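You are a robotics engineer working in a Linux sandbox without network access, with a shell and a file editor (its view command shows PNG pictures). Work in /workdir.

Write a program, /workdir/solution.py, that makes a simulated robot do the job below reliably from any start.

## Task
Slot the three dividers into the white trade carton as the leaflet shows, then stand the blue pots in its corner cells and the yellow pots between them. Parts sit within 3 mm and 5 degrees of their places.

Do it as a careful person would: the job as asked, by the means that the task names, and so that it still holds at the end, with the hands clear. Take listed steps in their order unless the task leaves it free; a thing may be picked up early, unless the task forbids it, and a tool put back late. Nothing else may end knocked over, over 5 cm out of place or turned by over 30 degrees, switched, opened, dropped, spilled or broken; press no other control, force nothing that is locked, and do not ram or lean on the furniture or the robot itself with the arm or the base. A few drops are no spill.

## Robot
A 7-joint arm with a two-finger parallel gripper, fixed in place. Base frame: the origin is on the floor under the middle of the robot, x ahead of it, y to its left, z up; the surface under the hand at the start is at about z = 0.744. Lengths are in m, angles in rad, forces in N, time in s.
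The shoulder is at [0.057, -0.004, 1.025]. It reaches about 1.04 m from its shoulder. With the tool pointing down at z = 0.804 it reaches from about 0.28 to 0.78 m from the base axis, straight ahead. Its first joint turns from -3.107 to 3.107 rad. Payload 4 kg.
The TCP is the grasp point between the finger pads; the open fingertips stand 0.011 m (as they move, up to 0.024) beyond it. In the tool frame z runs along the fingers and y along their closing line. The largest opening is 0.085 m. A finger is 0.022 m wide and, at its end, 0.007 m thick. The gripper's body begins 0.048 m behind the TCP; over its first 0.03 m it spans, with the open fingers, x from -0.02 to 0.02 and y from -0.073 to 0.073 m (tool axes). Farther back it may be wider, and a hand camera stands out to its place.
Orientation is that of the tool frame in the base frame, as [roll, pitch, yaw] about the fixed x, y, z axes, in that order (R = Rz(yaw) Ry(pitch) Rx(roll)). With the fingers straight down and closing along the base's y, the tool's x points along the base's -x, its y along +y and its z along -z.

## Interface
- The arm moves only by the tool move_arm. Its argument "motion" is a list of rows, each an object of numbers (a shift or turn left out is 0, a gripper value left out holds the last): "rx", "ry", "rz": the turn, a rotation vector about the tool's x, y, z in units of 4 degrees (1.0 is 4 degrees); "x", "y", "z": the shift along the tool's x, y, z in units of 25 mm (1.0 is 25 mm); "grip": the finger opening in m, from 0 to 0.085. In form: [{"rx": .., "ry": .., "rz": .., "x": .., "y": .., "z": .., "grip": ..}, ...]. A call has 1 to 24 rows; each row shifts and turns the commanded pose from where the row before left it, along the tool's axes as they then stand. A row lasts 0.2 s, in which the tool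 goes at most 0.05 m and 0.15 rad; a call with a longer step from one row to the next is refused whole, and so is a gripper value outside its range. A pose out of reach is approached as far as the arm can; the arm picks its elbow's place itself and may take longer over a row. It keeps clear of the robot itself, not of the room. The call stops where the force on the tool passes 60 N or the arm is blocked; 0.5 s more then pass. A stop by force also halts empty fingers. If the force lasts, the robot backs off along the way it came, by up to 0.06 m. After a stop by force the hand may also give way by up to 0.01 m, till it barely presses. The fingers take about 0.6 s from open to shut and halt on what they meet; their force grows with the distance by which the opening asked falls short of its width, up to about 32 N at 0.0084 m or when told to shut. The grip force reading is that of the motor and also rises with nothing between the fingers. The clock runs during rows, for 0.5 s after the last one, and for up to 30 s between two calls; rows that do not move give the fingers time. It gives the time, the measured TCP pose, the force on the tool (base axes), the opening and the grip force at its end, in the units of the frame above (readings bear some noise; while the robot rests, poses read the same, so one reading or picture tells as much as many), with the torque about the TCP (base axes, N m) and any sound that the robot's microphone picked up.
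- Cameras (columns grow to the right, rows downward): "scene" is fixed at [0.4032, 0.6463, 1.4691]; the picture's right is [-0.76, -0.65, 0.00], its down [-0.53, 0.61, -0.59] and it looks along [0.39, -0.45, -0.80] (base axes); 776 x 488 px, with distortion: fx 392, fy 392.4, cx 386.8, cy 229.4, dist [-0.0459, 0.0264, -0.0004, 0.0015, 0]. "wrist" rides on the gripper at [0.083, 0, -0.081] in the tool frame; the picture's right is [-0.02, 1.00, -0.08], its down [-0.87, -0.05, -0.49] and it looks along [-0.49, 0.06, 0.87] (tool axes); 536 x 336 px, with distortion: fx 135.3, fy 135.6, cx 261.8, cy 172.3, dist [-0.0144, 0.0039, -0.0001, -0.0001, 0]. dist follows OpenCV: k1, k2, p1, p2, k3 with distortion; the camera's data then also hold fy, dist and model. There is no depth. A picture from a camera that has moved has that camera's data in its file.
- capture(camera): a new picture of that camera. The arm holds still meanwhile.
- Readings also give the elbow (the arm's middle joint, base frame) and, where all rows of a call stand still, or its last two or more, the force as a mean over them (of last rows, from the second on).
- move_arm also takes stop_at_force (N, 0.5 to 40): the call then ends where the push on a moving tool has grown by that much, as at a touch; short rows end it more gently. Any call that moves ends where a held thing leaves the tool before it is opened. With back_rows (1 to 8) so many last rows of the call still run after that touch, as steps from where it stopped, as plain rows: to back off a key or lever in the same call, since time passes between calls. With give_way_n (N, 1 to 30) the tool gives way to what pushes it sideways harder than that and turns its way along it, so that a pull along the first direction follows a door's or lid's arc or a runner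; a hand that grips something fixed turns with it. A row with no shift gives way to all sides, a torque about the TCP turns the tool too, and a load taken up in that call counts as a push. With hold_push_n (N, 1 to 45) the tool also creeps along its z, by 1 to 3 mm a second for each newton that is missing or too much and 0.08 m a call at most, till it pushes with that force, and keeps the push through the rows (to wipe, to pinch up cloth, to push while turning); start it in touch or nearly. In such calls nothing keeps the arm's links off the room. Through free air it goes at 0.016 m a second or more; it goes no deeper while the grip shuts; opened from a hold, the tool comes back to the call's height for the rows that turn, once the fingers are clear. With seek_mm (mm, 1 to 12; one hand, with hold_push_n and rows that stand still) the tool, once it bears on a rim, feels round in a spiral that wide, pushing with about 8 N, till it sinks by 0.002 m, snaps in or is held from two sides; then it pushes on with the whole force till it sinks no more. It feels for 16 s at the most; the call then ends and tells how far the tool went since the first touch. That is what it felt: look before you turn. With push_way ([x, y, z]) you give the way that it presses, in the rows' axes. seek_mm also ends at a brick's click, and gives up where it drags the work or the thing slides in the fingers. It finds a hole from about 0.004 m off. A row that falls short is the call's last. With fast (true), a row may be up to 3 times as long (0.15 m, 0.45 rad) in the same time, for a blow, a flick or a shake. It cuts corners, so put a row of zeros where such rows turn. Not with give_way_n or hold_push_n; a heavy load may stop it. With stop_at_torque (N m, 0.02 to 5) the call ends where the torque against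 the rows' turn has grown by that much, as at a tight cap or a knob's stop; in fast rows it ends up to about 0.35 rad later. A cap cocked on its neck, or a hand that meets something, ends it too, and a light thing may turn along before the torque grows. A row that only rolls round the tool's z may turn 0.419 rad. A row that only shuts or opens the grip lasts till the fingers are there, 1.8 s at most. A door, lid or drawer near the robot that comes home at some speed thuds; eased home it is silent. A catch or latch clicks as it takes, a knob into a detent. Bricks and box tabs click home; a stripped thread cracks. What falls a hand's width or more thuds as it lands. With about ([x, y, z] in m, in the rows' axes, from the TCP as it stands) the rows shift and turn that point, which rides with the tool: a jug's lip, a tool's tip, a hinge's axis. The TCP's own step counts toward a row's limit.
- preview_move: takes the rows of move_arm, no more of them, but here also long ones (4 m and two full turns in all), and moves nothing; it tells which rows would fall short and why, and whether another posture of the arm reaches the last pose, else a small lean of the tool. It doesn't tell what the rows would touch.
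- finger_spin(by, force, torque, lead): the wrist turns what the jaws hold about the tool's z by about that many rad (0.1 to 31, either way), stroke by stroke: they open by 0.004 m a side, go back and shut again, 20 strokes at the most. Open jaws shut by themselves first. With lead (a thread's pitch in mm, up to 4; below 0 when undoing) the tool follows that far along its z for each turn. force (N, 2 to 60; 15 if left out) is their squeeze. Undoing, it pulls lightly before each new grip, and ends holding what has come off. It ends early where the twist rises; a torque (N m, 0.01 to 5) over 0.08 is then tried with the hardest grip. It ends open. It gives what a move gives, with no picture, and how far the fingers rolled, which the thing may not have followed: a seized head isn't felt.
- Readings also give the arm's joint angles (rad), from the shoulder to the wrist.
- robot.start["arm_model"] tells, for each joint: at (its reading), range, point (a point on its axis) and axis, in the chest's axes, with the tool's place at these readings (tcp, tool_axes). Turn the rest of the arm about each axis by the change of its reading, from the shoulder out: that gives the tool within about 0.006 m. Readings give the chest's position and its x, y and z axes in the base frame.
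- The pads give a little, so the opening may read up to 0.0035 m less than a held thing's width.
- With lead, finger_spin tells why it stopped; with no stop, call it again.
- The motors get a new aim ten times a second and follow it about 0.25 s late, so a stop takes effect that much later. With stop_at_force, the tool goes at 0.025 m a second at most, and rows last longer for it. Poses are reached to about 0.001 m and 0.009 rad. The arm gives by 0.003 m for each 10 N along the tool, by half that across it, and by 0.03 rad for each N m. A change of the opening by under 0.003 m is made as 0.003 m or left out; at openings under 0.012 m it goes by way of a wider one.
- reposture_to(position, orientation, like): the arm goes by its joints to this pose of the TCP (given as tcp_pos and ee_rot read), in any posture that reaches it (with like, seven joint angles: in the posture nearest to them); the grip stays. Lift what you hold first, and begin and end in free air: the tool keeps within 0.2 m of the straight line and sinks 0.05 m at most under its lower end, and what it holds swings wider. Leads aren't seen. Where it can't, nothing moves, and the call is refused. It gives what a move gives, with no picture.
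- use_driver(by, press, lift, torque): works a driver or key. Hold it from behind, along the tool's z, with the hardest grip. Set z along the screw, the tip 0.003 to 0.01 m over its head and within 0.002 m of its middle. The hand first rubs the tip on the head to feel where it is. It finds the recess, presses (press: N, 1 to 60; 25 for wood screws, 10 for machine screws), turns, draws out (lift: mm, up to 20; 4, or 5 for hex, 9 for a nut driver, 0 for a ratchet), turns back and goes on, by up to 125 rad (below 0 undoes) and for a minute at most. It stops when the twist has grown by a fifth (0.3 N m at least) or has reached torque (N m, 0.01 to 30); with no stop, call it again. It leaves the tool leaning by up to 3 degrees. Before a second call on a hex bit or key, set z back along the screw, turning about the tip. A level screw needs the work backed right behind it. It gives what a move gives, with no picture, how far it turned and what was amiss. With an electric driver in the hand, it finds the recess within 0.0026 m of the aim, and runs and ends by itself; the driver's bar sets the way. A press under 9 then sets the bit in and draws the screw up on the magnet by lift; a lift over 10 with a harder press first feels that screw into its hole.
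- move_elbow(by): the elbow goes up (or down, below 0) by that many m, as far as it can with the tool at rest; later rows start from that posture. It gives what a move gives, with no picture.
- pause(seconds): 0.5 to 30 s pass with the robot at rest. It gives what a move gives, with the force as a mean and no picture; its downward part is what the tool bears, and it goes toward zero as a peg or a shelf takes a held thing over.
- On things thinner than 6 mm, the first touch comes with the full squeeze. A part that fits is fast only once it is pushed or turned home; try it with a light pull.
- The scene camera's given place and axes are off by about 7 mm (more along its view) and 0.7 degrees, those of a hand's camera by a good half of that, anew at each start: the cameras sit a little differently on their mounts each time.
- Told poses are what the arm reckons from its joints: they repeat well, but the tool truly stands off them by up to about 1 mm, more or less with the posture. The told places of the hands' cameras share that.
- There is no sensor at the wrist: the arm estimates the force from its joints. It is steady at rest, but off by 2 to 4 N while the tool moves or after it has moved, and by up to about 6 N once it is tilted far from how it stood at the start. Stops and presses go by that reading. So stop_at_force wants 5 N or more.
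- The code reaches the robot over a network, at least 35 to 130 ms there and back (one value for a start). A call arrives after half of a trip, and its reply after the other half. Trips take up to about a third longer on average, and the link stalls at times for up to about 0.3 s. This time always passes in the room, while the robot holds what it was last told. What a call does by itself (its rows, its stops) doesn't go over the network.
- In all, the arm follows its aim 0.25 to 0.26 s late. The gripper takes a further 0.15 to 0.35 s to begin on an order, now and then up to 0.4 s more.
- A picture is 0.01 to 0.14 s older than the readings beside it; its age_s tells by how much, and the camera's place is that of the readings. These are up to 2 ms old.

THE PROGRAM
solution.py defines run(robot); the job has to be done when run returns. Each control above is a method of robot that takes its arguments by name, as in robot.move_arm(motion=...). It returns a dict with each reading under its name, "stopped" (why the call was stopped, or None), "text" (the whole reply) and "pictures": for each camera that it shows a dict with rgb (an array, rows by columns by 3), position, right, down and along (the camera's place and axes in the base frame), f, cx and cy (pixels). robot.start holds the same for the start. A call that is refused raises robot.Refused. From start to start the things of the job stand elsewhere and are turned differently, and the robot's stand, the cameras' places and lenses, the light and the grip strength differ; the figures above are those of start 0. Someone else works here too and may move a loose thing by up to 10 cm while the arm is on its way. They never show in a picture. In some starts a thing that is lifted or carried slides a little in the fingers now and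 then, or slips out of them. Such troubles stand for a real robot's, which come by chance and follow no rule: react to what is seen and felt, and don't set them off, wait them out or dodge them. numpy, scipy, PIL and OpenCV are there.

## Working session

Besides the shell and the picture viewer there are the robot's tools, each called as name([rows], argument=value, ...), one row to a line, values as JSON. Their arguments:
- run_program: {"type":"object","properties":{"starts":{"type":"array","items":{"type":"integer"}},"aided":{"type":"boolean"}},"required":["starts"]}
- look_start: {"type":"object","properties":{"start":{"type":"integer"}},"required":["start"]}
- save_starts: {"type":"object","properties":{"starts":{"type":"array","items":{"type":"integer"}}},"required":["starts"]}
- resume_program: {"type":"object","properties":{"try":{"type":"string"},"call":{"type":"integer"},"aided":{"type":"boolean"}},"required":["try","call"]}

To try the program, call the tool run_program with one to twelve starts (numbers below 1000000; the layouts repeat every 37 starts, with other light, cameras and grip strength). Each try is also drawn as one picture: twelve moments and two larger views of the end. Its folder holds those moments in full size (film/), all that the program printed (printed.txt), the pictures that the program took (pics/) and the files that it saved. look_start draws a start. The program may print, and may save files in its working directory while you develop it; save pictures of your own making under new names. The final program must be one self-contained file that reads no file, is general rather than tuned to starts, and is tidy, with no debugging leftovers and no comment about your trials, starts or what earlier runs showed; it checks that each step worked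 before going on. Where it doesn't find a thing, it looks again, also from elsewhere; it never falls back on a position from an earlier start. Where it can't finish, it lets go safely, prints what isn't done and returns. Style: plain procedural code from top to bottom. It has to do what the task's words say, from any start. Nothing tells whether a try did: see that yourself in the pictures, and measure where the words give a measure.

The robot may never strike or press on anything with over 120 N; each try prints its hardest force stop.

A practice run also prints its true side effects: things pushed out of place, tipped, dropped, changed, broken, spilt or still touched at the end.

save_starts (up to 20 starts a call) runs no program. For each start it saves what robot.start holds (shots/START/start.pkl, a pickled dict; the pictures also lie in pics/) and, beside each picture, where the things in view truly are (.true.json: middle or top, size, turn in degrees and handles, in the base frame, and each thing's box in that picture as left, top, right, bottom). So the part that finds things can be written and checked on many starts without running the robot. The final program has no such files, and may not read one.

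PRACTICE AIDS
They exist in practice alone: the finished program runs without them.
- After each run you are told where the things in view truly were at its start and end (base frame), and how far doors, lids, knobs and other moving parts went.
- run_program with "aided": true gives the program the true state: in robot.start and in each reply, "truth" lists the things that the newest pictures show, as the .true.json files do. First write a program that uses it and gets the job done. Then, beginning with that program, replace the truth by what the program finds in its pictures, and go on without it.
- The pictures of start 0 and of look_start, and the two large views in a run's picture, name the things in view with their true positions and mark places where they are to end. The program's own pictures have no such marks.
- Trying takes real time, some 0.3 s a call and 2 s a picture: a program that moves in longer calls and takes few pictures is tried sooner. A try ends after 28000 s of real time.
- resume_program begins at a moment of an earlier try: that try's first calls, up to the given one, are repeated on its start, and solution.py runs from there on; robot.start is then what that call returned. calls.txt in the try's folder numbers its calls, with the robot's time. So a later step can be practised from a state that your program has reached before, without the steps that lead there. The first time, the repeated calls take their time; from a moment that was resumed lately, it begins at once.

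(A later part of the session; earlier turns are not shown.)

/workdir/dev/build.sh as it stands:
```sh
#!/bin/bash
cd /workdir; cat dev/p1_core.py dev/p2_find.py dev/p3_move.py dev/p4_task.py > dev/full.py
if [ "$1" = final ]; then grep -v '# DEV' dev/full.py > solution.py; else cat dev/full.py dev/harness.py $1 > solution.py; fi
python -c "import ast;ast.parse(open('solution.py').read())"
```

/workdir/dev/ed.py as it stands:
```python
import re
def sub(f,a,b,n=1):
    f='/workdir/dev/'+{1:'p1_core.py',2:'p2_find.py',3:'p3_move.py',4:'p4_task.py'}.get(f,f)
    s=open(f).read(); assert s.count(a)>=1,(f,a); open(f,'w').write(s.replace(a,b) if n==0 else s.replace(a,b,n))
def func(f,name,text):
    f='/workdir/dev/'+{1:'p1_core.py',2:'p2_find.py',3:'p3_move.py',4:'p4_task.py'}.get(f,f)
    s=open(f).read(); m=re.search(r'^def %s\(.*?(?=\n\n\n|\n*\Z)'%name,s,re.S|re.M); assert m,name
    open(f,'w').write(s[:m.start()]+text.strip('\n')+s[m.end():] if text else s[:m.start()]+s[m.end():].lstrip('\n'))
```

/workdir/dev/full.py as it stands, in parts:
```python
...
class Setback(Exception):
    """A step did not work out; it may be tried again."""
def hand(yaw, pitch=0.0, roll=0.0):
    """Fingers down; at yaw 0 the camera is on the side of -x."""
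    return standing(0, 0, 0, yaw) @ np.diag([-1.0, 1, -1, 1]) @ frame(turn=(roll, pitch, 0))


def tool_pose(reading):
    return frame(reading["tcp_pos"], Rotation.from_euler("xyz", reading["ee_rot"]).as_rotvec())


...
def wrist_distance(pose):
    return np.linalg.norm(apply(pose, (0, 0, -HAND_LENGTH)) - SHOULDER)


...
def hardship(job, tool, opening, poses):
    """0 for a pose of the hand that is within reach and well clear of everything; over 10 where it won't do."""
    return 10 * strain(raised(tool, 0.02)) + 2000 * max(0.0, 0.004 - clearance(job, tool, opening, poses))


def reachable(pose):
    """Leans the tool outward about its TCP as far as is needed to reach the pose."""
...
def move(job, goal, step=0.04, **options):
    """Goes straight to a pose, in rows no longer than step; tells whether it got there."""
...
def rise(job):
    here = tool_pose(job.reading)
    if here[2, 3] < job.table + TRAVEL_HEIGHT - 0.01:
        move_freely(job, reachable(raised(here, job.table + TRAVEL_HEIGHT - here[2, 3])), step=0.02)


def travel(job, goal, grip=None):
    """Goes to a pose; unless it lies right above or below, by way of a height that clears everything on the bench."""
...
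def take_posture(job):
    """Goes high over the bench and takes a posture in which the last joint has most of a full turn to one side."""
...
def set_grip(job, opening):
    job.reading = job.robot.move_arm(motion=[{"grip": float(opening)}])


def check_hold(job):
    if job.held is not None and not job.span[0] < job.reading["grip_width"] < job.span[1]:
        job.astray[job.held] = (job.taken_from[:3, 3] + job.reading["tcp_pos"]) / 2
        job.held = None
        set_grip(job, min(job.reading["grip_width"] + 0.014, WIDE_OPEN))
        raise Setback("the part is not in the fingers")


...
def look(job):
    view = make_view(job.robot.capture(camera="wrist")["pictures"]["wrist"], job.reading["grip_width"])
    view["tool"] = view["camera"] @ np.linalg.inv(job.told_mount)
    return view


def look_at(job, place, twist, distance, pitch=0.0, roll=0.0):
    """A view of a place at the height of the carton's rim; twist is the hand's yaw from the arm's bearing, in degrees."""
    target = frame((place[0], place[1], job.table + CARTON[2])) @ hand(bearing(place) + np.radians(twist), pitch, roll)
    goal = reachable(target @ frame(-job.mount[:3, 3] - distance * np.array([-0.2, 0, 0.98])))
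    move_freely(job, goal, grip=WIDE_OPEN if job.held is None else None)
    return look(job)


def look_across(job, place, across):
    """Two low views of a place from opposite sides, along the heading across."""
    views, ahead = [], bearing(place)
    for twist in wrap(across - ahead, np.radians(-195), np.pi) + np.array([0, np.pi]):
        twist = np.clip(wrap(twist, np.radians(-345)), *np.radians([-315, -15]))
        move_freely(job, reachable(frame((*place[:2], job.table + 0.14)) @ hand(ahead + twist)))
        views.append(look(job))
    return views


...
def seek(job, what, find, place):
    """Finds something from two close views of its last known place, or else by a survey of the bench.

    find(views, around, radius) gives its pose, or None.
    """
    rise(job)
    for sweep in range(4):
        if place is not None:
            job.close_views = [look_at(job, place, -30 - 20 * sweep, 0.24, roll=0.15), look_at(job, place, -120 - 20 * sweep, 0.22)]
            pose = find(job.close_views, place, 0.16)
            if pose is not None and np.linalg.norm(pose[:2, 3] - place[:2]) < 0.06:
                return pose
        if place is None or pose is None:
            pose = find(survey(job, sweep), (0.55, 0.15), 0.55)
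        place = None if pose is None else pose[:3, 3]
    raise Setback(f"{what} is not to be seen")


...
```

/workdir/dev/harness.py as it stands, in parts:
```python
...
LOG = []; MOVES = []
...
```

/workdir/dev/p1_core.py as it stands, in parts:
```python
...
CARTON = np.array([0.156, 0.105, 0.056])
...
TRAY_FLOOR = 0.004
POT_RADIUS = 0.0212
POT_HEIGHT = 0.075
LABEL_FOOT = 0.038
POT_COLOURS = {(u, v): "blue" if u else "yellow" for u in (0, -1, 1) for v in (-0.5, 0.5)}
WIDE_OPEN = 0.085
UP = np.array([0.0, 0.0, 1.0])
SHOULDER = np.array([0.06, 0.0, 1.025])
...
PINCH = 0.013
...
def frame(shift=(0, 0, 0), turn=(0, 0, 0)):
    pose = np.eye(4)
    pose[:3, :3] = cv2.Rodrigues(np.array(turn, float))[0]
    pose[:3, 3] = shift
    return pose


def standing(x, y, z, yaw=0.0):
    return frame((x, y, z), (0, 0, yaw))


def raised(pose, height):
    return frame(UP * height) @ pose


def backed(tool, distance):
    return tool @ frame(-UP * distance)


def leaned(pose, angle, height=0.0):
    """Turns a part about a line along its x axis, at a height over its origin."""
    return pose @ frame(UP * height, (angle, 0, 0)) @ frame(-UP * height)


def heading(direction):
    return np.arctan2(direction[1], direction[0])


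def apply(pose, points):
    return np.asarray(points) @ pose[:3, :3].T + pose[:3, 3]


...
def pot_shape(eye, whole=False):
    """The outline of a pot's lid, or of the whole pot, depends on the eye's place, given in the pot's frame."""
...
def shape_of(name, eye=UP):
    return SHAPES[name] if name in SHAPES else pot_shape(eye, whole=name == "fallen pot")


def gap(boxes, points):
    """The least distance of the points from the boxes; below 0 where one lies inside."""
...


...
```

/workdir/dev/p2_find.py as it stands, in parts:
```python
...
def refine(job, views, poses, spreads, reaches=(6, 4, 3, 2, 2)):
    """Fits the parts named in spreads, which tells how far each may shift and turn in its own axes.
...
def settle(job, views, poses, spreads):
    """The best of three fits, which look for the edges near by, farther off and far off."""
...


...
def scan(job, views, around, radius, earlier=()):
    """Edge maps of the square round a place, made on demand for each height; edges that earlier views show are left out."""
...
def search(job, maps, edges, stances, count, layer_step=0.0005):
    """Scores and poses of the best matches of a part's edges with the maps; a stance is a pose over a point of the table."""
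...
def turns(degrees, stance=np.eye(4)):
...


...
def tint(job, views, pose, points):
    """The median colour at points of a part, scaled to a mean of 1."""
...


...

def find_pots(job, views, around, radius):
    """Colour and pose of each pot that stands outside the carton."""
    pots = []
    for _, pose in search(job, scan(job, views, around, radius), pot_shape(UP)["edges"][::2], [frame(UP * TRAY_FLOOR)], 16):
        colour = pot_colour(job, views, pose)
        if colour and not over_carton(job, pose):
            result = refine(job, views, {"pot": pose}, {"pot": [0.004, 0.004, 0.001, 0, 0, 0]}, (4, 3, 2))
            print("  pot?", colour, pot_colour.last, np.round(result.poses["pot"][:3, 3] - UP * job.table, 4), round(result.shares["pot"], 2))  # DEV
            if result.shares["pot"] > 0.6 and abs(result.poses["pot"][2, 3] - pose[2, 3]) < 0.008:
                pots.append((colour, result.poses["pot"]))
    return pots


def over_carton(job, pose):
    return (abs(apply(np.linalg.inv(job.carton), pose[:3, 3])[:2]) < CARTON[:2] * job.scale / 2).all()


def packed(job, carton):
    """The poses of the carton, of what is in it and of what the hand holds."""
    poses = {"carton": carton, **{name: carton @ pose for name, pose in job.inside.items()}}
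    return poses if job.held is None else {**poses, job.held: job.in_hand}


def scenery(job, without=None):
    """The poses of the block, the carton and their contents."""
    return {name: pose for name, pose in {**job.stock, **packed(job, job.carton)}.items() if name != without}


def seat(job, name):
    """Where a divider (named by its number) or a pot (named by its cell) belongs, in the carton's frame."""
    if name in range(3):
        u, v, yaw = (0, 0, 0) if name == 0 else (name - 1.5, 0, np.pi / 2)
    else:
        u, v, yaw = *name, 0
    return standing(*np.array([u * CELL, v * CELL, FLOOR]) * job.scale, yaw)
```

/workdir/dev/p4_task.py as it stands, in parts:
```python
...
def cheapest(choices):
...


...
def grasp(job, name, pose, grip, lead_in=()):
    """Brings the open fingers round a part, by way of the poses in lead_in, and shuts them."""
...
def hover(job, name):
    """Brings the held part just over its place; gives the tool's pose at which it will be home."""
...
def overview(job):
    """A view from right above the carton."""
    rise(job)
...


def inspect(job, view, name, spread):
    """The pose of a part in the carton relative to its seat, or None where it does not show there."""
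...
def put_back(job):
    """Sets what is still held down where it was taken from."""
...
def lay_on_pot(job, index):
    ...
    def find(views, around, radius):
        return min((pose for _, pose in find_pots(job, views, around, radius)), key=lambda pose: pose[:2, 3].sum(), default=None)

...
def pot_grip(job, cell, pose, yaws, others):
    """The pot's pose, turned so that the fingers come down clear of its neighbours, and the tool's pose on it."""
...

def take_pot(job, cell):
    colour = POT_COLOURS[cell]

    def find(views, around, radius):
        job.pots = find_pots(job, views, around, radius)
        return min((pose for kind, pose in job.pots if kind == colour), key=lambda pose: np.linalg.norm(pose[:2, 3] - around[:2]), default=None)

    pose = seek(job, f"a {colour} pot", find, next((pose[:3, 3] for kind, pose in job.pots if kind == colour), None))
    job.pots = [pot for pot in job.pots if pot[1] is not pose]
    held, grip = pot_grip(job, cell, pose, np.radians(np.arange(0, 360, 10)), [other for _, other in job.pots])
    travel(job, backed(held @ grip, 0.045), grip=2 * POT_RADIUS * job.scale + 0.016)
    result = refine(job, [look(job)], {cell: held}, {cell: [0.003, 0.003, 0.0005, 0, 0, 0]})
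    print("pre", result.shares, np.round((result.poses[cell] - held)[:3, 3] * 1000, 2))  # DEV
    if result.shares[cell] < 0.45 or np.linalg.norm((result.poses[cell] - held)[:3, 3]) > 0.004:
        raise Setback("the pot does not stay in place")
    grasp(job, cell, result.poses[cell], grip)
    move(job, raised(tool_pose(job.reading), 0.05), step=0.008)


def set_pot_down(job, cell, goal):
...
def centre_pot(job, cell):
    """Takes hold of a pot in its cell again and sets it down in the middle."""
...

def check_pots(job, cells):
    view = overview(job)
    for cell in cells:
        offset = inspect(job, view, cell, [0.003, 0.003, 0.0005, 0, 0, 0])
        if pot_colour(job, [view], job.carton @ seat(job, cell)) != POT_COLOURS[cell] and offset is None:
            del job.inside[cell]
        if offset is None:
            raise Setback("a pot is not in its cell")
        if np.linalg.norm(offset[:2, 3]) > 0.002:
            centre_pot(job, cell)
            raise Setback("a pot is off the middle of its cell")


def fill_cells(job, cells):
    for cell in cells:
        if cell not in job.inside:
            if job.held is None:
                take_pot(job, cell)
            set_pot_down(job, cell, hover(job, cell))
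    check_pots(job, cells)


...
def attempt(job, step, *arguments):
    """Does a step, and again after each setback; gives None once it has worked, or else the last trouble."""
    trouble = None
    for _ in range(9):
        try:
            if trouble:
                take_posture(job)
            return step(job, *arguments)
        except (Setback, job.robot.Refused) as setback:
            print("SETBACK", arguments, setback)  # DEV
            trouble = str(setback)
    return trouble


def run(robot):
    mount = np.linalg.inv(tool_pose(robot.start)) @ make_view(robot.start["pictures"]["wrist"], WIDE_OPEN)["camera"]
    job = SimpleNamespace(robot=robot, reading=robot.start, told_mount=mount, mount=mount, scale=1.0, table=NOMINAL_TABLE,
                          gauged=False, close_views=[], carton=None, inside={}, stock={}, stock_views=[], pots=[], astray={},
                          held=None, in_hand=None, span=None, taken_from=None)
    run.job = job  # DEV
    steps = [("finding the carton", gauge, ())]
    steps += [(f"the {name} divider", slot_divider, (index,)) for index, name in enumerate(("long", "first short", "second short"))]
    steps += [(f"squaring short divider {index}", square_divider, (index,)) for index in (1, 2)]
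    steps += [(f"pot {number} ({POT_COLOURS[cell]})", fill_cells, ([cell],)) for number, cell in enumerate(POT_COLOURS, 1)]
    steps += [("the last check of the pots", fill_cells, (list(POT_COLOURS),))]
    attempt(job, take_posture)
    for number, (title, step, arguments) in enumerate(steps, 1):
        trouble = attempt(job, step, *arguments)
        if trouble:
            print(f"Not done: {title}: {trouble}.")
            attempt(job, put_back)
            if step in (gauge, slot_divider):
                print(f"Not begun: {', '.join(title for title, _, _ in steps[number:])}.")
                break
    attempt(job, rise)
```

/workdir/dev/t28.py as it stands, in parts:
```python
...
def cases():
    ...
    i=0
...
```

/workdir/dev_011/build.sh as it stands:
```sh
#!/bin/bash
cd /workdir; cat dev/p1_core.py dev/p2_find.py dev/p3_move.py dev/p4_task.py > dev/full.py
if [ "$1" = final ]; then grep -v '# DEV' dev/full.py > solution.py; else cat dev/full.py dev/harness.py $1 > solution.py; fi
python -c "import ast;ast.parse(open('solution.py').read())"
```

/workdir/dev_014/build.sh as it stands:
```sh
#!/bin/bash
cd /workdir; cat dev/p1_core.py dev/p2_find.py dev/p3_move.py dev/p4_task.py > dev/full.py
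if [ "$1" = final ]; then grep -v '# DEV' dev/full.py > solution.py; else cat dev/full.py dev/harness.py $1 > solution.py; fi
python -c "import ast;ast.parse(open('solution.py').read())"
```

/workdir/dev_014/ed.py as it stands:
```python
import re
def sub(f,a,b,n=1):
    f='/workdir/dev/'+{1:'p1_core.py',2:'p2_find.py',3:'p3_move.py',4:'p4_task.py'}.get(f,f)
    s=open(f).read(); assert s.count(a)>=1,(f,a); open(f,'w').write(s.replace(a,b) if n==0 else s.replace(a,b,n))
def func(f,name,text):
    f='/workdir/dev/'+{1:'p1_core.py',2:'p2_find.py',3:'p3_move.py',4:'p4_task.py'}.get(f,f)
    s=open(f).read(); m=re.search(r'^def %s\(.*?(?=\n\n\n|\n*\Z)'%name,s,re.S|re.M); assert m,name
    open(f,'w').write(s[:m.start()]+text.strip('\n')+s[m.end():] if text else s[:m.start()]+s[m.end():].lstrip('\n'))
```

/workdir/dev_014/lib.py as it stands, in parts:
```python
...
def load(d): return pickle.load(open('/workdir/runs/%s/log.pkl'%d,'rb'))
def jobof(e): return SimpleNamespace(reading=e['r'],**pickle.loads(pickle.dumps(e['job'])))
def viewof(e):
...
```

```bash
cd /workdir; cp -r dev dev_017; cd dev; python - <<'E'
from ed import *
sub(1,'''LABEL_FOOT = 0.038
''','''LABEL_FOOT = 0.038
LID = [(0.011 * np.cos(angle), 0.011 * np.sin(angle), POT_HEIGHT) for angle in np.arange(8) * np.pi / 4]
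FALLEN = "fallen pot"
''')
sub(1,'whole=name == "fallen pot"','whole=name == FALLEN')
func(2,'pot_colour','''
def pot_colour(job, views, pose, points):
    red, green, blue = tint(job, views, pose, points)
    return "blue" if blue - red > 0.25 else "yellow" if min(red, green) - blue > 0.2 else None
''')
func(2,'find_pots','''
def find_pots(job, views, around, radius):
    """Colour and pose of each pot that stands upright and has not been packed."""
    filled, pots = [(job.carton @ job.inside[cell])[:2, 3] for cell in POT_COLOURS if cell in job.inside], []
    for _, pose in search(job, scan(job, views, around, radius), pot_shape(UP)["edges"][::2], [frame(UP * TRAY_FLOOR)], 20):
        colour = pot_colour(job, views, pose, LID)
        if colour and all(np.linalg.norm(pose[:2, 3] - place) > 0.035 for place in filled):
            result = refine(job, views, {"pot": pose}, {"pot": [0.004, 0.004, 0.001, 0, 0, 0]}, (4, 3, 2))
            print("  pot?", colour, np.round(result.poses["pot"][:3, 3] - UP * job.table, 4), round(result.shares["pot"], 2))  # DEV
            if result.shares["pot"] > 0.6 and abs(result.poses["pot"][2, 3] - pose[2, 3]) < 0.008:
                pots.append((colour, result.poses["pot"]))
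    return pots


def find_fallen_pots(job, views, around, radius):
    """Colour and pose of each pot that lies on its side, on the bench or on the carton. Its cap is coloured, its foot is not."""
    outline = pot_shape((0, 1, LABEL_FOOT), whole=True)["edges"]
    cap, foot = ([(x, 0.018, height + z) for x in (-0.008, 0, 0.008) for z in (-0.005, 0, 0.005)] for height in (0.065, 0.016))
    maps, pots = scan(job, views, around, radius), []

    def contrast(pose):
        return np.ptp(tint(job, views, pose, cap)) - 1.7 * np.ptp(tint(job, views, pose, foot))

    for floor in (TRAY_FLOOR, CARTON[2]):
        lying = raised(leaned(np.eye(4), np.pi / 2), floor + POT_RADIUS) @ frame(-UP * POT_HEIGHT / 2)
        for _, guess in search(job, maps, outline[outline[:, 1] > -0.001][::2], turns(180, lying), 30, 0.004):
            pose = max(guess, guess @ frame(UP * POT_HEIGHT * job.scale, (0, np.pi, 0)), key=contrast)
            colour = pot_colour(job, views, pose, cap)
            if colour and contrast(pose) > 0 and over_carton(job, pose) == (floor > TRAY_FLOOR):
                result = refine(job, views, {FALLEN: pose}, {FALLEN: [0.004, 0.004, 0.004, 0.15, 0.1, 0]}, (4, 3, 2, 2))
                print("  fallen?", colour, np.round(result.poses[FALLEN][:3, 3] - UP * job.table, 4), round(result.shares[FALLEN], 2))  # DEV
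                if result.shares[FALLEN] > 0.68:
                    pots.append((colour, result.poses[FALLEN]))
    return pots
''')
func(2,'over_carton','''
def over_carton(job, pot):
    return (abs(apply(np.linalg.inv(job.carton) @ pot, UP * POT_HEIGHT / 2)[:2]) < CARTON[:2] * job.scale / 2).all()
''')
sub(3,'''def look_across(''','''def look_closely(job, place, sweep=0):
    job.close_views = [look_at(job, place, -30 - 20 * sweep, 0.24, roll=0.15), look_at(job, place, -120 - 20 * sweep, 0.22)]
    return job.close_views


def look_across(''')
sub(3,'''            job.close_views = [look_at(job, place, -30 - 20 * sweep, 0.24, roll=0.15), look_at(job, place, -120 - 20 * sweep, 0.22)]
            pose = find(job.close_views, place, 0.16)
''','''            pose = find(look_closely(job, place, sweep), place, 0.16)
''')
func(4,'take_pot','''
def choose_pot(job):
    """Colour and pose of the pot to take next: one that has dropped on the carton comes first, one that lies on the bench last."""
    wanted = [colour for cell, colour in POT_COLOURS.items() if cell not in job.inside]
    dropped = any(name not in job.inside for name in job.astray)

    def find(views, around, radius):
        pots = find_pots(job, views, around, radius)
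        if dropped or not pots:
            pots += find_fallen_pots(job, views, around, radius)
        job.pots = sorted((pot for pot in pots if pot[0] in wanted), key=lambda pot: (
            not over_carton(job, pot[1]), pot[1][2, 2] < 0.9, wanted.index(pot[0]), np.linalg.norm(pot[1][:2, 3] - around[:2])))
        return job.pots[0][1] if job.pots else None

    known = ([job.carton] if dropped else []) + [pose for _, pose in job.pots] + job.vacant
    seek(job, "a pot", find, known[0][:3, 3] if known else None)
    return job.pots.pop(0)


def take_pot(job, colour, pose):
    cell = next(cell for cell in POT_COLOURS if cell not in job.inside and POT_COLOURS[cell] == colour)
    others = [other for _, other in job.pots] + [other for name, other in scenery(job).items() if name in POT_COLOURS]
    held, grip = pot_grip(job, cell, pose, np.radians(np.arange(0, 360, 10)), others)
    travel(job, backed(held @ grip, 0.045), grip=2 * POT_RADIUS * job.scale + (0.008 if over_carton(job, pose) else 0.016))
    result = refine(job, [look(job)], {cell: held}, {cell: [0.003, 0.003, 0.0005, 0, 0, 0]})
    print("pre", result.shares, np.round((result.poses[cell] - held)[:3, 3] * 1000, 2))  # DEV
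    if result.shares[cell] < 0.45 or np.linalg.norm((result.poses[cell] - held)[:3, 3]) > 0.004:
        raise Setback("the pot does not stay in place")
    grasp(job, cell, result.poses[cell], grip)
    if not over_carton(job, pose):
        job.vacant.append(pose)
    move(job, raised(tool_pose(job.reading), 0.05), step=0.008)


def righting_grip(job, pose, opening, others):
    """The best way to stand a fallen pot up: its pose as it lies and as it will stand, and the tool's slanting pose on it."""
    def awkwardness(tool):
        trouble = max(hardship(job, backed(tool, distance), opening, others) for distance in (0, 0.04))
        return trouble + 80 * max(0.0, 0.42 - wrist_distance(tool)) + 2 * (1 + tool[2, 2]) + 10 * abs(tool[2, 1])

    def room(place):
        return min(gap(shape_of(name)["boxes"], apply(np.linalg.inv(other) @ place, [UP * 0.02])) for name, other in others.items())

    yaws, choices = np.radians(range(0, 360, 15)), []
    places = [place for place in job.vacant if room(place) > 0.035][:3] or [max(job.vacant, key=room, default=standing(*pose[:2, 3], job.table))]
    for pitch in np.radians([-75, -60, -45, -30, 30, 45, 60, 75]):
        grip = backed(frame(UP * (POT_HEIGHT * job.scale - 0.016)) @ hand(0, pitch), PINCH)
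        taking, held = cheapest((awkwardness(held @ grip), held) for held in (pose @ standing(0, 0, 0, yaw) for yaw in yaws))
        leaving, stood = cheapest((awkwardness(stood @ grip), stood) for stood in (place @ standing(0, 0, 0, yaw) for place in places for yaw in yaws))
        choices.append((taking + leaving, held, stood, grip))
        print("  right?", round(np.degrees(pitch)), round(taking, 1), round(leaving, 1))  # DEV
    if cheapest(choices)[0] > 22:
        raise Setback("there is no room for the fingers round the fallen pot")
    return cheapest(choices)[1:]


def take_fallen_pot(job, pose):
    """Takes up a pot that lies on its side, and notes a free place of the tray as the one to put it back on."""
    others = {**scenery(job), **{("beside", k): other for k, (_, other) in enumerate(job.pots)}}
    views = job.close_views + look_across(job, apply(pose, UP * POT_HEIGHT / 2), heading(pose[:3, 0]))
    result = settle(job, views, {**others, FALLEN: pose}, {FALLEN: [0.003, 0.003, 0.003, 0.1, 0.1, 0]})
    print("NOTE fallen", round(result.shares[FALLEN], 2))  # DEV
    if result.shares[FALLEN] < 0.5:
        raise Setback("the fallen pot does not stay in place")
    for place in job.vacant[:1]:
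        views = look_closely(job, place[:3, 3])
        pots = find_pots(job, views, place[:3, 3], 0.22) + find_fallen_pots(job, views, place[:3, 3], 0.22)
        others.update({("on the tray", k): other for k, (_, other) in enumerate(pots) if np.linalg.norm((other - pose)[:3, 3]) > 0.02})
    opening = 2 * POT_RADIUS * job.scale + 0.012
    held, stood, grip = righting_grip(job, result.poses[FALLEN], opening, others)
    take_fallen_pot.last = held  # DEV
    travel(job, backed(held @ grip, 0.05), grip=opening)
    grasp(job, FALLEN, held, grip)
    job.taken_from = stood
    take_posture(job)
''')
func(4,'check_pots','''
def check_pots(job):
    view = overview(job)
    for cell in [cell for cell in POT_COLOURS if cell in job.inside]:
        offset = inspect(job, view, cell, [0.003, 0.003, 0.0005, 0, 0, 0])
        if offset is None:
            if pot_colour(job, [view], job.carton @ seat(job, cell), LID) != POT_COLOURS[cell]:
                job.astray[cell] = (job.carton @ job.inside.pop(cell))[:3, 3]
            raise Setback("a pot is not in its cell")
        if np.linalg.norm(offset[:2, 3]) > 0.0022:
            centre_pot(job, cell)
            raise Setback("a pot is off the middle of its cell")
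''')
func(4,'fill_cells','''
def fill_cells(job, count):
    """Packs pots until that many stand in their cells."""
    while sum(cell in job.inside for cell in POT_COLOURS) < count:
        if job.held is None:
            colour, pose = choose_pot(job)
            if pose[2, 2] < 0.9:
                take_fallen_pot(job, pose)
            else:
                take_pot(job, colour, pose)
        if job.held == FALLEN:
            put_back(job)
            raise Setback("the pot had fallen over")
        set_pot_down(job, job.held, hover(job, job.held))
    check_pots(job)
''')
sub(4,"for _ in range(9):","for _ in range(12):")
sub(4,"pots=[], astray={},","pots=[], vacant=[], astray={},")
sub(4,'''    steps += [(f"pot {number} ({POT_COLOURS[cell]})", fill_cells, ([cell],)) for number, cell in enumerate(POT_COLOURS, 1)]
    steps += [("the last check of the pots", fill_cells, (list(POT_COLOURS),))]
''','''    steps += [(f"pot {count} of 6", fill_cells, (count,)) for count in range(1, 7)]
''')
E
cat > x4.py <<'E'
# injected pot drops
_take_pot = take_pot; _takes = []; _take_fallen = take_fallen_pot
def take_pot(job, colour, pose):
    _take_pot(job, colour, pose); _takes.append(1)
    rng = np.random.default_rng(int(job.robot.start['pictures']['wrist']['f'] * 1000) + len(_takes))
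    if len(_takes) not in (1, 4, 6): return
    cell = job.held; rise(job); here = tool_pose(job.reading)
    way = (job.carton - here)[:3, 3] * [1, 1, 0]
    if len(_takes) == 4: here = reachable(frame(way * rng.uniform(0.4, 1.0)) @ here); move(job, here)
    way /= np.linalg.norm(way); lateral = rng.choice([0.04, 0.1]); job.held = None
    move(job, reachable(frame(way * lateral) @ here), step=lateral / 5, grip=0.05)
    set_grip(job, 0); job.held = cell; look_at(job, here[:3, 3], -60, 0.3)
    print('NOTE drop', [(t['name'][0], t['tilt'], np.round(apply(np.linalg.inv(job.carton), t['centre']) * 1000).astype(int).tolist()) for t in LOG[-1]['truth'] if t['name'].endswith('pot') and (t['tilt'] > 3 or t['centre'][2] > job.table + 0.05)])
    set_grip(job, 0); check_hold(job)
def take_fallen_pot(job, pose):
    _take_fallen(job, pose)
    c = apply(take_fallen_pot.last, UP * 0.0375 * job.scale)
    print('NOTE err', np.round(1000 * min((c - t['centre'] for t in LOG[-3]['truth'] if t['name'].endswith('pot')), key=np.linalg.norm), 1))
E
./build.sh dev/x4.py; cd ..; cat > dev/t32.py <<'E'
from t28 import *
import time
for name,E,kind in cases():
    if name not in('start35:58','start12:48','start32:80','start31:56'): continue
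    job=jobof(E[0]);views=[viewof(e) for e in E];job.stock={};job.inside={}
    around=apply(views[1]['tool'],job.mount[:3,3]+0.22*np.array([-.2,0,.98]))
    t0=time.time();F=find_fallen_pots(job,views,around,0.16);print(name,len(F),time.time()-t0)
    job.vacant=[standing(*t['centre'][:2],job.table+.004) for t in load('014_'+name.split(':')[0])[1]['truth'] if t['name'].endswith('pot')]
    try: righting_grip(job,F[0][1],0.055,scenery(job))
    except Setback as s: print(s)
    print(time.time()-t0)
E
python dev/t32.py | tr '\n' ';' | sed 's/  */ /g; s/;start/\nstart/g'
```

```text
 fallen? yellow [ 0.68 -0.08 0.02] 0.9; fallen? blue [ 0.8 -0.24 0.02] 0.43; fallen? yellow [ 0.69 -0.2 0.02] 0.58; fallen? yellow [ 0.75 -0.13 0.03] 0.48; fallen? blue [ 0.76 -0.14 0.03] 0.35; fallen? yellow [ 0.79 -0.28 0.02] 0.38; fallen? yellow [ 0.68 -0.3 0.03] 0.43; fallen? yellow [0.79 0.02 0.03] 0.34; fallen? blue [ 0.73 -0.17 0.03] 0.32; fallen? yellow [ 0.69 -0.12 0.02] 0.46; fallen? yellow [ 0.77 -0. 0.03] 0.32; fallen? blue [0.81 0.01 0.03] 0.3
start12:48 1 3.331477642059326; right? -75 0.1 55.1; right? -60 0.3 1.0; right? -45 22.2 0.6; right? -30 40.2 0.3; right? 30 100.9 0.3; right? 45 41.8 0.6; right? 60 0.3 1.0; right? 75 0.1 1.5;4.616361618041992; fallen? blue [0.65 0.07 0.02] 0.95; fallen? blue [0.58 0.02 0.03] 0.46; fallen? yellow [ 0.64 -0.13 0.02] 0.39; fallen? blue [ 0.69 -0. 0.02] 0.56; fallen? blue [ 0.61 -0.13 0.02] 0.32; fallen? yellow [0.7 0.08 0.03] 0.48; fallen? blue [ 0.65 -0.04 0.03] 0.37; fallen? yellow [0.63 0.07 0.03] 0.51; fallen? blue [0.66 0.01 0.03] 0.34; fallen? yellow [0.66 0.01 0.03] 0.29; fallen? blue [ 0.57 -0.1 0.02] 0.41; fallen? blue [ 0.63 -0.06 0.03] 0.28; fallen? yellow [0.62 0.05 0.03] 0.19; fallen? yellow [0.73 0.07 0.03] 0.45; fallen? blue [0.6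 0.03 0.02] 0.36; fallen? yellow [ 0.53 -0.08 0.03] 0.3; fallen? yellow [0.65 0.05 0.02] 0.23; fallen? yellow [0.7 0.19 0.07] 0.27
start31:56 1 3.52972149848938; right? -75 0.1 53.6; right? -60 0.3 1.0; right? -45 0.6 0.6; right? -30 1.0 0.3; right? 30 83.5 0.3; right? 45 18.0 0.6; right? 60 0.3 1.0; right? 75 0.1 1.5;4.87038779258728; fallen? yellow [ 0.56 -0.2 0.02] 0.82; fallen? blue [ 0.53 -0.32 0.02] 0.92; fallen? yellow [ 0.49 -0.22 0.03] 0.48; fallen? blue [ 0.49 -0.23 0.02] 0.43; fallen? blue [ 0.51 -0.21 0.03] 0.37; fallen? yellow [ 0.43 -0.52 0.02] 0.39; fallen? yellow [ 0.52 -0.34 0.03] 0.4; fallen? yellow [ 0.46 -0.52 0.03] 0.4; fallen? yellow [ 0.57 -0.28 0.02] 0.33; fallen? yellow [ 0.47 -0.3 0.02] 0.29; fallen? blue [ 0.49 -0.32 0.02] 0.32; fallen? blue [ 0.45 -0.31 0.03] 0.37; fallen? yellow [ 0.38 -0.3 0.03] 0.29
start32:80 2 3.017228364944458; right? -75 0.1 64.1; right? -60 0.3 6.5; right? -45 0.6 0.6; right? -30 1.8 0.3; right? 30 83.4 0.3; right? 45 17.3 0.6; right? 60 0.3 1.0; right? 75 0.1 1.5;4.254024267196655; fallen? blue [0.65 0.08 0.02] 0.88; fallen? yellow [ 0.72 -0.07 0.03] 0.42; fallen? yellow [0.68 0.03 0.03] 0.27; fallen? yellow [ 0.74 -0.04 0.02] 0.34; fallen? blue [ 0.74 -0.07 0.03] 0.42; fallen? blue [ 0.63 -0.08 0.02] 0.4; fallen? blue [ 0.72 -0.02 0.02] 0.38; fallen? yellow [ 0.73 -0.02 0.02] 0.24; fallen? yellow [0.71 0.02 0.02] 0.26; fallen? yellow [0.67 0.15 0.07] 0.34
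start35:58 1 3.140106201171875; right? -75 0.1 60.0; right? -60 4.3 2.4; right? -45 11.1 0.6; right? -30 13.6 0.3; right? 30 120.6 0.3; right? 45 66.0 0.6; right? 60 37.6 1.0; right? 75 46.7 1.5;4.449795246124268;
```

run_program(starts=[6,9,11,13,14,15,23,34], aided=true)

```text
start 6: the program ran to its end; ended at 1340 s after 639 calls; force stops 0; side effects: tc pot0 on the floor; picture: runs/018_start6/film.png
truly, at the start (base frame, m): white trade carton middle [0.636, 0.353, 0.761], turned -55.0 degrees; long divider middle [0.504, 0.553, 0.766], turned 116.0 degrees; short divider middle [0.47, 0.537, 0.766], turned 116.0 degrees; short divider middle [0.437, 0.52, 0.766], turned 116.0 degrees; blue tab pot middle [0.514, 0.177, 0.774], turned -23.0 degrees; blue tab pot middle [0.624, 0.118, 0.774], turned -106.0 degrees; blue tab pot middle [0.647, 0.052, 0.774], turned -85.0 degrees; blue tab pot middle [0.54, 0.103, 0.774], turned 177.0 degrees; yellow sleeve pot middle [0.591, 0.203, 0.774], turned -176.0 degrees; yellow sleeve pot middle [0.562, 0.025, 0.774], turned -42.0 degrees; divider block middle [0.47, 0.537, 0.744], turned -64.0 degrees
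truly, at the end (base frame, m): white trade carton middle [0.629, 0.357, 0.761], turned -55.0 degrees; long divider middle [0.628, 0.358, 0.762], turned 125.0 degrees; short divider middle [0.642, 0.338, 0.762], turned 35.0 degrees; short divider middle [0.614, 0.378, 0.762], turned 35.0 degrees; blue tab pot middle [0.379, 0.348, 0.015], turned 120.0 degrees; blue tab pot middle [0.636, 0.302, 0.774], turned -107.0 degrees; blue tab pot middle [0.62, 0.412, 0.774], turned -48.0 degrees; blue tab pot middle [0.676, 0.33, 0.774], turned 178.0 degrees; yellow sleeve pot middle [0.088, 0.162, 0.066], turned -110.0 degrees; yellow sleeve pot middle [0.648, 0.371, 0.774], turned -32.0 degrees; bag sealer leaflet middle [0.805, 0.748, 0.867], turned -77.0 degrees; new heater bar middle [0.52, 0.725, 0.755], turned -64.0 degrees; divider block middle [0.471, 0.537, 0.744], turned -64.0 degrees; spares board middle [0.507, 0.752, 0.743], turned -64.0 degrees; new cover middle [0.494, 0.779, 0.751], turned -64.0 degrees; bag sealer arm middle [0.63, 0.982, 0.948], turned to 108.0 degrees (shut 0.0, open 108.0)
truly, parts that move: bag sealer arm turns from 0 (shut) to 108 (open) degrees: 108 at the start, 108 to 108 on the way, 108 at the end

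start 9: the program ran to its end; ended at 2734 s after 1093 calls; force stops 0; side effects: none; picture: runs/018_start9/film.png
truly, at the start (base frame, m): white trade carton middle [0.608, -0.102, 0.776], turned -88.0 degrees; long divider middle [0.691, 0.173, 0.781], turned 97.0 degrees; short divider middle [0.654, 0.169, 0.781], turned 97.0 degrees; short divider middle [0.618, 0.164, 0.781], turned 97.0 degrees; blue tab pot middle [0.516, -0.25, 0.79], turned -70.0 degrees; blue tab pot middle [0.576, -0.339, 0.79], turned 131.0 degrees; blue tab pot middle [0.563, -0.407, 0.79], turned 115.0 degrees; blue tab pot middle [0.511, -0.316, 0.79], turned -32.0 degrees; yellow sleeve pot middle [0.585, -0.253, 0.79], turned -141.0 degrees; yellow sleeve pot middle [0.491, -0.376, 0.79], turned 68.0 degrees; grey pot tray middle [0.535, -0.32, 0.757], turned -105.0 degrees; green knob middle [0.349, -0.471, 0.769], turned 70.0 degrees; trade pack leaflet middle [0.845, -0.266, 0.882], turned -102.0 degrees
truly, at the end (base frame, m): white trade carton middle [0.604, -0.094, 0.776], turned -88.0 degrees; long divider middle [0.603, -0.094, 0.777], turned 92.0 degrees; short divider middle [0.604, -0.118, 0.777], turned 1.0 degrees; short divider middle [0.603, -0.069, 0.777], turned 1.0 degrees; blue tab pot middle [0.504, -0.144, 0.77], turned -88.0 degrees; blue tab pot middle [0.581, -0.144, 0.789], turned 149.0 degrees; blue tab pot middle [0.584, -0.311, 0.774], turned 165.0 degrees; blue tab pot middle [0.63, -0.141, 0.789], turned -26.0 degrees; yellow sleeve pot middle [0.495, -0.375, 0.79], turned -20.0 degrees; yellow sleeve pot middle [0.628, -0.093, 0.789], turned 84.0 degrees; grey pot tray middle [0.536, -0.32, 0.757], turned -105.0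 degrees; green knob middle [0.349, -0.471, 0.769], turned 70.0 degrees; divider block middle [0.654, 0.169, 0.759], turned -83.0 degrees; trade pack leaflet middle [0.845, -0.266, 0.882], turned -102.0 degrees
truly, parts that move: bag sealer arm turns from 0 (shut) to 108 (open) degrees: 108 at the start, 108 to 108 on the way, 108 at the end

start 11: the program ran to its end; ended at 2844 s after 1088 calls; force stops 0; side effects: none; picture: runs/018_start11/film.png
truly, at the start (base frame, m): white trade carton middle [0.55, 0.199, 0.762], turned -94.0 degrees; long divider middle [0.498, 0.447, 0.767], turned 107.0 degrees; short divider middle [0.46, 0.435, 0.767], turned 107.0 degrees; short divider middle [0.422, 0.424, 0.767], turned 107.0 degrees; blue tab pot middle [0.467, 0.016, 0.776], turned 75.0 degrees; blue tab pot middle [0.539, -0.04, 0.776], turned 150.0 degrees; blue tab pot middle [0.567, -0.11, 0.776], turned 102.0 degrees; blue tab pot middle [0.479, -0.059, 0.776], turned -95.0 degrees; yellow sleeve pot middle [0.53, 0.035, 0.776], turned -96.0 degrees; yellow sleeve pot middle [0.492, -0.117, 0.776], turned -29.0 degrees; divider block middle [0.46, 0.435, 0.743], turned -73.0 degrees; new heater bar middle [0.424, 0.613, 0.756], turned -103.0 degrees
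truly, at the end (base frame, m): white trade carton middle [0.543, 0.192, 0.762], turned -95.0 degrees; long divider middle [0.544, 0.192, 0.763], turned 85.0 degrees; short divider middle [0.541, 0.165, 0.763], turned 175.0 degrees; short divider middle [0.545, 0.218, 0.763], turned 175.0 degrees; blue tab pot middle [0.565, 0.137, 0.776], turned 135.0 degrees; blue tab pot middle [0.574, 0.242, 0.776], turned 6.0 degrees; blue tab pot middle [0.6, 0.069, 0.755], turned -103.0 degrees; blue tab pot middle [0.513, 0.14, 0.776], turned -115.0 degrees; yellow sleeve pot middle [0.57, 0.189, 0.776], turned -125.0 degrees; yellow sleeve pot middle [0.518, 0.195, 0.776], turned -48.0 degrees; grey pot tray middle [0.511, -0.043, 0.74], turned -73.0 degrees; trade pack leaflet middle [0.812, 0.131, 0.866], turned -83.0 degrees; green knob middle [0.443, -0.291, 0.752], turned 102.0 degrees; comb board middle [0.459, -0.371, 0.741], turned -78.0 degrees; grid bar middle [0.71, -0.338, 0.755], turned -73.0 degrees; bar rest middle [0.653, -0.356, 0.744], turned -73.0 degrees
truly, parts that move: bag sealer arm turns from 0 (shut) to 108 (open) degrees: 108 at the start, 108 to 108 on the way, 108 at the end

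start 13: the program ran to its end; ended at 1815 s after 819 calls; force stops 0; side effects: trade pack leaflet is still touched; picture: runs/018_start13/film.png
truly, at the start (base frame, m): white trade carton middle [0.647, 0.296, 0.761], turned -69.0 degrees; long divider middle [0.623, 0.508, 0.766], turned 89.0 degrees; short divider middle [0.584, 0.509, 0.766], turned 89.0 degrees; short divider middle [0.546, 0.509, 0.766], turned 89.0 degrees; blue tab pot middle [0.547, 0.123, 0.775], turned -87.0 degrees; blue tab pot middle [0.633, 0.049, 0.775], turned -134.0 degrees; blue tab pot middle [0.653, -0.035, 0.775], turned -101.0 degrees; blue tab pot middle [0.561, 0.048, 0.775], turned 159.0 degrees; yellow sleeve pot middle [0.639, 0.139, 0.775], turned -53.0 degrees; yellow sleeve pot middle [0.563, -0.039, 0.775], turned 161.0 degrees; grey pot tray middle [0.602, 0.049, 0.74], turned -82.0 degrees
truly, at the end (base frame, m): white trade carton middle [0.639, 0.297, 0.761], turned -69.0 degrees; long divider middle [0.639, 0.298, 0.762], turned 111.0 degrees; short divider middle [0.648, 0.274, 0.762], turned 22.0 degrees; short divider middle [0.63, 0.322, 0.762], turned 13.0 degrees; blue tab pot middle [0.634, 0.24, 0.775], turned -100.0 degrees; blue tab pot middle [0.645, 0.354, 0.775], turned 82.0 degrees; blue tab pot middle [0.719, -0.015, 0.762], turned -81.0 degrees; blue tab pot middle [0.683, 0.258, 0.775], turned 166.0 degrees; yellow sleeve pot middle [0.702, 0.073, 0.762], turned 110.0 degrees; yellow sleeve pot middle [0.664, 0.305, 0.775], turned 166.0 degrees; trade pack leaflet middle [0.916, 0.245, 0.867], turned -77.0 degrees; grey pot tray middle [0.603, 0.049, 0.74], turned -82.0 degrees; divider block middle [0.585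, 0.509, 0.743], turned -91.0 degrees

start 14: the program ran to its end; ended at 636 s after 398 calls; force stops 0; side effects: none; picture: runs/018_start14/film.png
truly, at the start (base frame, m): white trade carton middle [0.537, -0.024, 0.776], turned -101.0 degrees; long divider middle [0.675, 0.202, 0.781], turned 77.0 degrees; short divider middle [0.638, 0.21, 0.781], turned 77.0 degrees; short divider middle [0.601, 0.219, 0.781], turned 78.0 degrees; blue tab pot middle [0.475, -0.16, 0.79], turned 178.0 degrees; blue tab pot middle [0.517, -0.241, 0.79], turned -56.0 degrees; blue tab pot middle [0.504, -0.321, 0.79], turned -99.0 degrees; blue tab pot middle [0.458, -0.222, 0.79], turned 172.0 degrees; yellow sleeve pot middle [0.547, -0.174, 0.79], turned -19.0 degrees; yellow sleeve pot middle [0.425, -0.306, 0.79], turned 82.0 degrees; grey pot tray middle [0.488, -0.238, 0.755], turned -101.0 degrees; green knob middle [0.297, -0.451, 0.768], turned 79.0 degrees; trade pack leaflet middle [0.762, -0.17, 0.881], turned -101.0 degrees
truly, at the end (base frame, m): white trade carton middle [0.532, -0.025, 0.776], turned -102.0 degrees; long divider middle [0.532, -0.025, 0.777], turned 79.0 degrees; short divider middle [0.527, -0.05, 0.777], turned -11.0 degrees; short divider middle [0.537, -0.001, 0.777], turned -12.0 degrees; blue tab pot middle [0.497, -0.069, 0.79], turned 163.0 degrees; blue tab pot middle [0.516, 0.029, 0.79], turned -62.0 degrees; blue tab pot middle [0.546, -0.08, 0.79], turned -49.0 degrees; blue tab pot middle [0.566, 0.02, 0.79], turned 176.0 degrees; yellow sleeve pot middle [0.557, -0.031, 0.79], turned -36.0 degrees; yellow sleeve pot middle [0.506, -0.02, 0.79], turned 86.0 degrees; grey pot tray middle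 [0.488, -0.238, 0.755], turned -101.0 degrees; trade pack leaflet middle [0.762, -0.17, 0.881], turned -101.0 degrees; divider block middle [0.638, 0.21, 0.758], turned -103.0 degrees
truly, parts that move: bag sealer arm turns from 0 (shut) to 108 (open) degrees: 108 at the start, 108 to 108 on the way, 108 at the end

start 15: the program ran to its end; ended at 1581 s after 704 calls; force stops 0; side effects: none; picture: runs/018_start15/film.png
truly, at the start (base frame, m): white trade carton middle [0.629, 0.272, 0.762], turned -164.0 degrees; long divider middle [0.559, 0.45, 0.767], turned 91.0 degrees; short divider middle [0.52, 0.449, 0.767], turned 91.0 degrees; short divider middle [0.481, 0.448, 0.767], turned 91.0 degrees; blue tab pot middle [0.62, 0.065, 0.776], turned -178.0 degrees; blue tab pot middle [0.716, 0.006, 0.776], turned -86.0 degrees; blue tab pot middle [0.746, -0.064, 0.776], turned -47.0 degrees; blue tab pot middle [0.625, -0.012, 0.776], turned 27.0 degrees; yellow sleeve pot middle [0.686, 0.072, 0.776], turned -140.0 degrees; yellow sleeve pot middle [0.668, -0.086, 0.776], turned 89.0 degrees; divider block middle [0.52, 0.449, 0.743], turned -89.0 degrees
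truly, at the end (base frame, m): white trade carton middle [0.637, 0.269, 0.762], turned -164.0 degrees; long divider middle [0.637, 0.269, 0.763], turned 16.0 degrees; short divider middle [0.613, 0.262, 0.763], turned 105.0 degrees; short divider middle [0.662, 0.276, 0.763], turned 111.0 degrees; blue tab pot middle [0.594, 0.23, 0.775], turned 173.0 degrees; blue tab pot middle [0.683, 0.069, 0.776], turned 109.0 degrees; blue tab pot middle [0.694, 0.259, 0.775], turned 44.0 degrees; blue tab pot middle [0.582, 0.28, 0.775], turned 15.0 degrees; yellow sleeve pot middle [0.644, 0.243, 0.775], turned -153.0 degrees; yellow sleeve pot middle [0.63, 0.294, 0.775], turned 90.0 degrees; grey pot tray middle [0.673, -0.005, 0.741], turned -70.0 degrees; trade pack leaflet middle [0.895, 0.151, 0.866], turned -79.0 degrees; green knob middle [0.489, -0.268, 0.752], turned 99.0 degrees; bar rest middle [0.693, -0.315, 0.744], turned -111.0 degrees; grid bar middle [0.75, -0.337, 0.754], turned -111.0 degrees

start 23: the program ran to its end; ended at 2020 s after 946 calls; force stops 0; side effects: none; picture: runs/018_start23/film.png
truly, at the start (base frame, m): white trade carton middle [0.615, 0.229, 0.764], turned -79.0 degrees; long divider middle [0.515, 0.472, 0.768], turned 86.0 degrees; short divider middle [0.478, 0.475, 0.768], turned 86.0 degrees; short divider middle [0.441, 0.478, 0.768], turned 86.0 degrees; blue tab pot middle [0.621, 0.071, 0.777], turned 119.0 degrees; blue tab pot middle [0.696, 0.001, 0.777], turned 165.0 degrees; blue tab pot middle [0.702, -0.065, 0.777], turned 44.0 degrees; blue tab pot middle [0.623, -0.013, 0.777], turned 12.0 degrees; yellow sleeve pot middle [0.68, 0.075, 0.777], turned -50.0 degrees; yellow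 sleeve pot middle [0.62, -0.079, 0.777], turned -65.0 degrees; green knob middle [0.434, -0.228, 0.756], turned 97.0 degrees; yellow clamp strip middle [0.485, -0.338, 0.76], turned -173.0 degrees; comb board middle [0.445, -0.317, 0.746], turned -83.0 degrees; black comb middle [0.41, -0.346, 0.755], turned -173.0 degrees; grid bar middle [0.578, -0.362, 0.759], turned -90.0 degrees; grid bar middle [0.62, -0.362, 0.759], turned -90.0 degrees
truly, at the end (base frame, m): white trade carton middle [0.602, 0.233, 0.764], turned -81.0 degrees; long divider middle [0.602, 0.234, 0.765], turned 99.0 degrees; short divider middle [0.605, 0.209, 0.765], turned 9.0 degrees; short divider middle [0.597, 0.258, 0.765], turned 10.0 degrees; blue tab pot middle [0.577, 0.181, 0.806], turned 104.0 degrees; blue tab pot middle [0.68, 0.069, 0.777], turned -53.0 degrees; blue tab pot middle [0.711, -0.042, 0.762], turned -37.0 degrees; blue tab pot middle [0.637, 0.189, 0.777], turned -1.0 degrees; yellow sleeve pot middle [0.628, 0.237, 0.777], turned -46.0 degrees; yellow sleeve pot middle [0.58, 0.228, 0.777], turned -80.0 degrees; grey pot tray middle [0.676, -0.017, 0.744], turned -104.0 degrees; trade pack leaflet middle [0.875, 0.116, 0.87], turned -87.0 degrees; green knob middle [0.434, -0.228, 0.756], turned 97.0 degrees

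start 34: the program ran to its end; ended at 871 s after 480 calls; force stops 0; side effects: none; picture: runs/018_start34/film.png
truly, at the start (base frame, m): white trade carton middle [0.538, 0.31, 0.773], turned -94.0 degrees; long divider middle [0.509, 0.518, 0.778], turned 105.0 degrees; short divider middle [0.472, 0.508, 0.778], turned 105.0 degrees; short divider middle [0.435, 0.498, 0.778], turned 105.0 degrees; blue tab pot middle [0.401, 0.148, 0.786], turned 167.0 degrees; blue tab pot middle [0.484, 0.098, 0.786], turned -117.0 degrees; blue tab pot middle [0.496, 0.007, 0.786], turned 92.0 degrees; blue tab pot middle [0.414, 0.077, 0.786], turned -131.0 degrees; yellow sleeve pot middle [0.459, 0.181, 0.786], turned -27.0 degrees; yellow sleeve pot middle [0.418, -0.007, 0.786], turned 128.0 degrees; divider block middle [0.472, 0.508, 0.755], turned -75.0 degrees; new heater bar middle [0.396, 0.703, 0.767], turned -64.0 degrees
truly, at the end (base frame, m): white trade carton middle [0.534, 0.319, 0.773], turned -94.0 degrees; long divider middle [0.534, 0.32, 0.774], turned 86.0 degrees; short divider middle [0.532, 0.295, 0.774], turned 170.0 degrees; short divider middle [0.536, 0.345, 0.774], turned 175.0 degrees; blue tab pot middle [0.505, 0.27, 0.786], turned 148.0 degrees; blue tab pot middle [0.512, 0.372, 0.786], turned 60.0 degrees; blue tab pot middle [0.555, 0.268, 0.786], turned 62.0 degrees; blue tab pot middle [0.563, 0.368, 0.786], turned -179.0 degrees; yellow sleeve pot middle [0.508, 0.321, 0.786], turned -158.0 degrees; yellow sleeve pot middle [0.559, 0.318, 0.786], turned 108.0 degrees; trade pack leaflet middle [0.742, 0.263, 0.878], turned -78.0 degrees; divider block middle [0.473, 0.508, 0.755], turned -76.0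 degrees; grey pot tray middle [0.448, 0.08, 0.752], turned -75.0 degrees
truly, parts that move: bag sealer arm turns from 0 (shut) to 108 (open) degrees: 108 at the start, 108 to 108 on the way, 108 at the end
```

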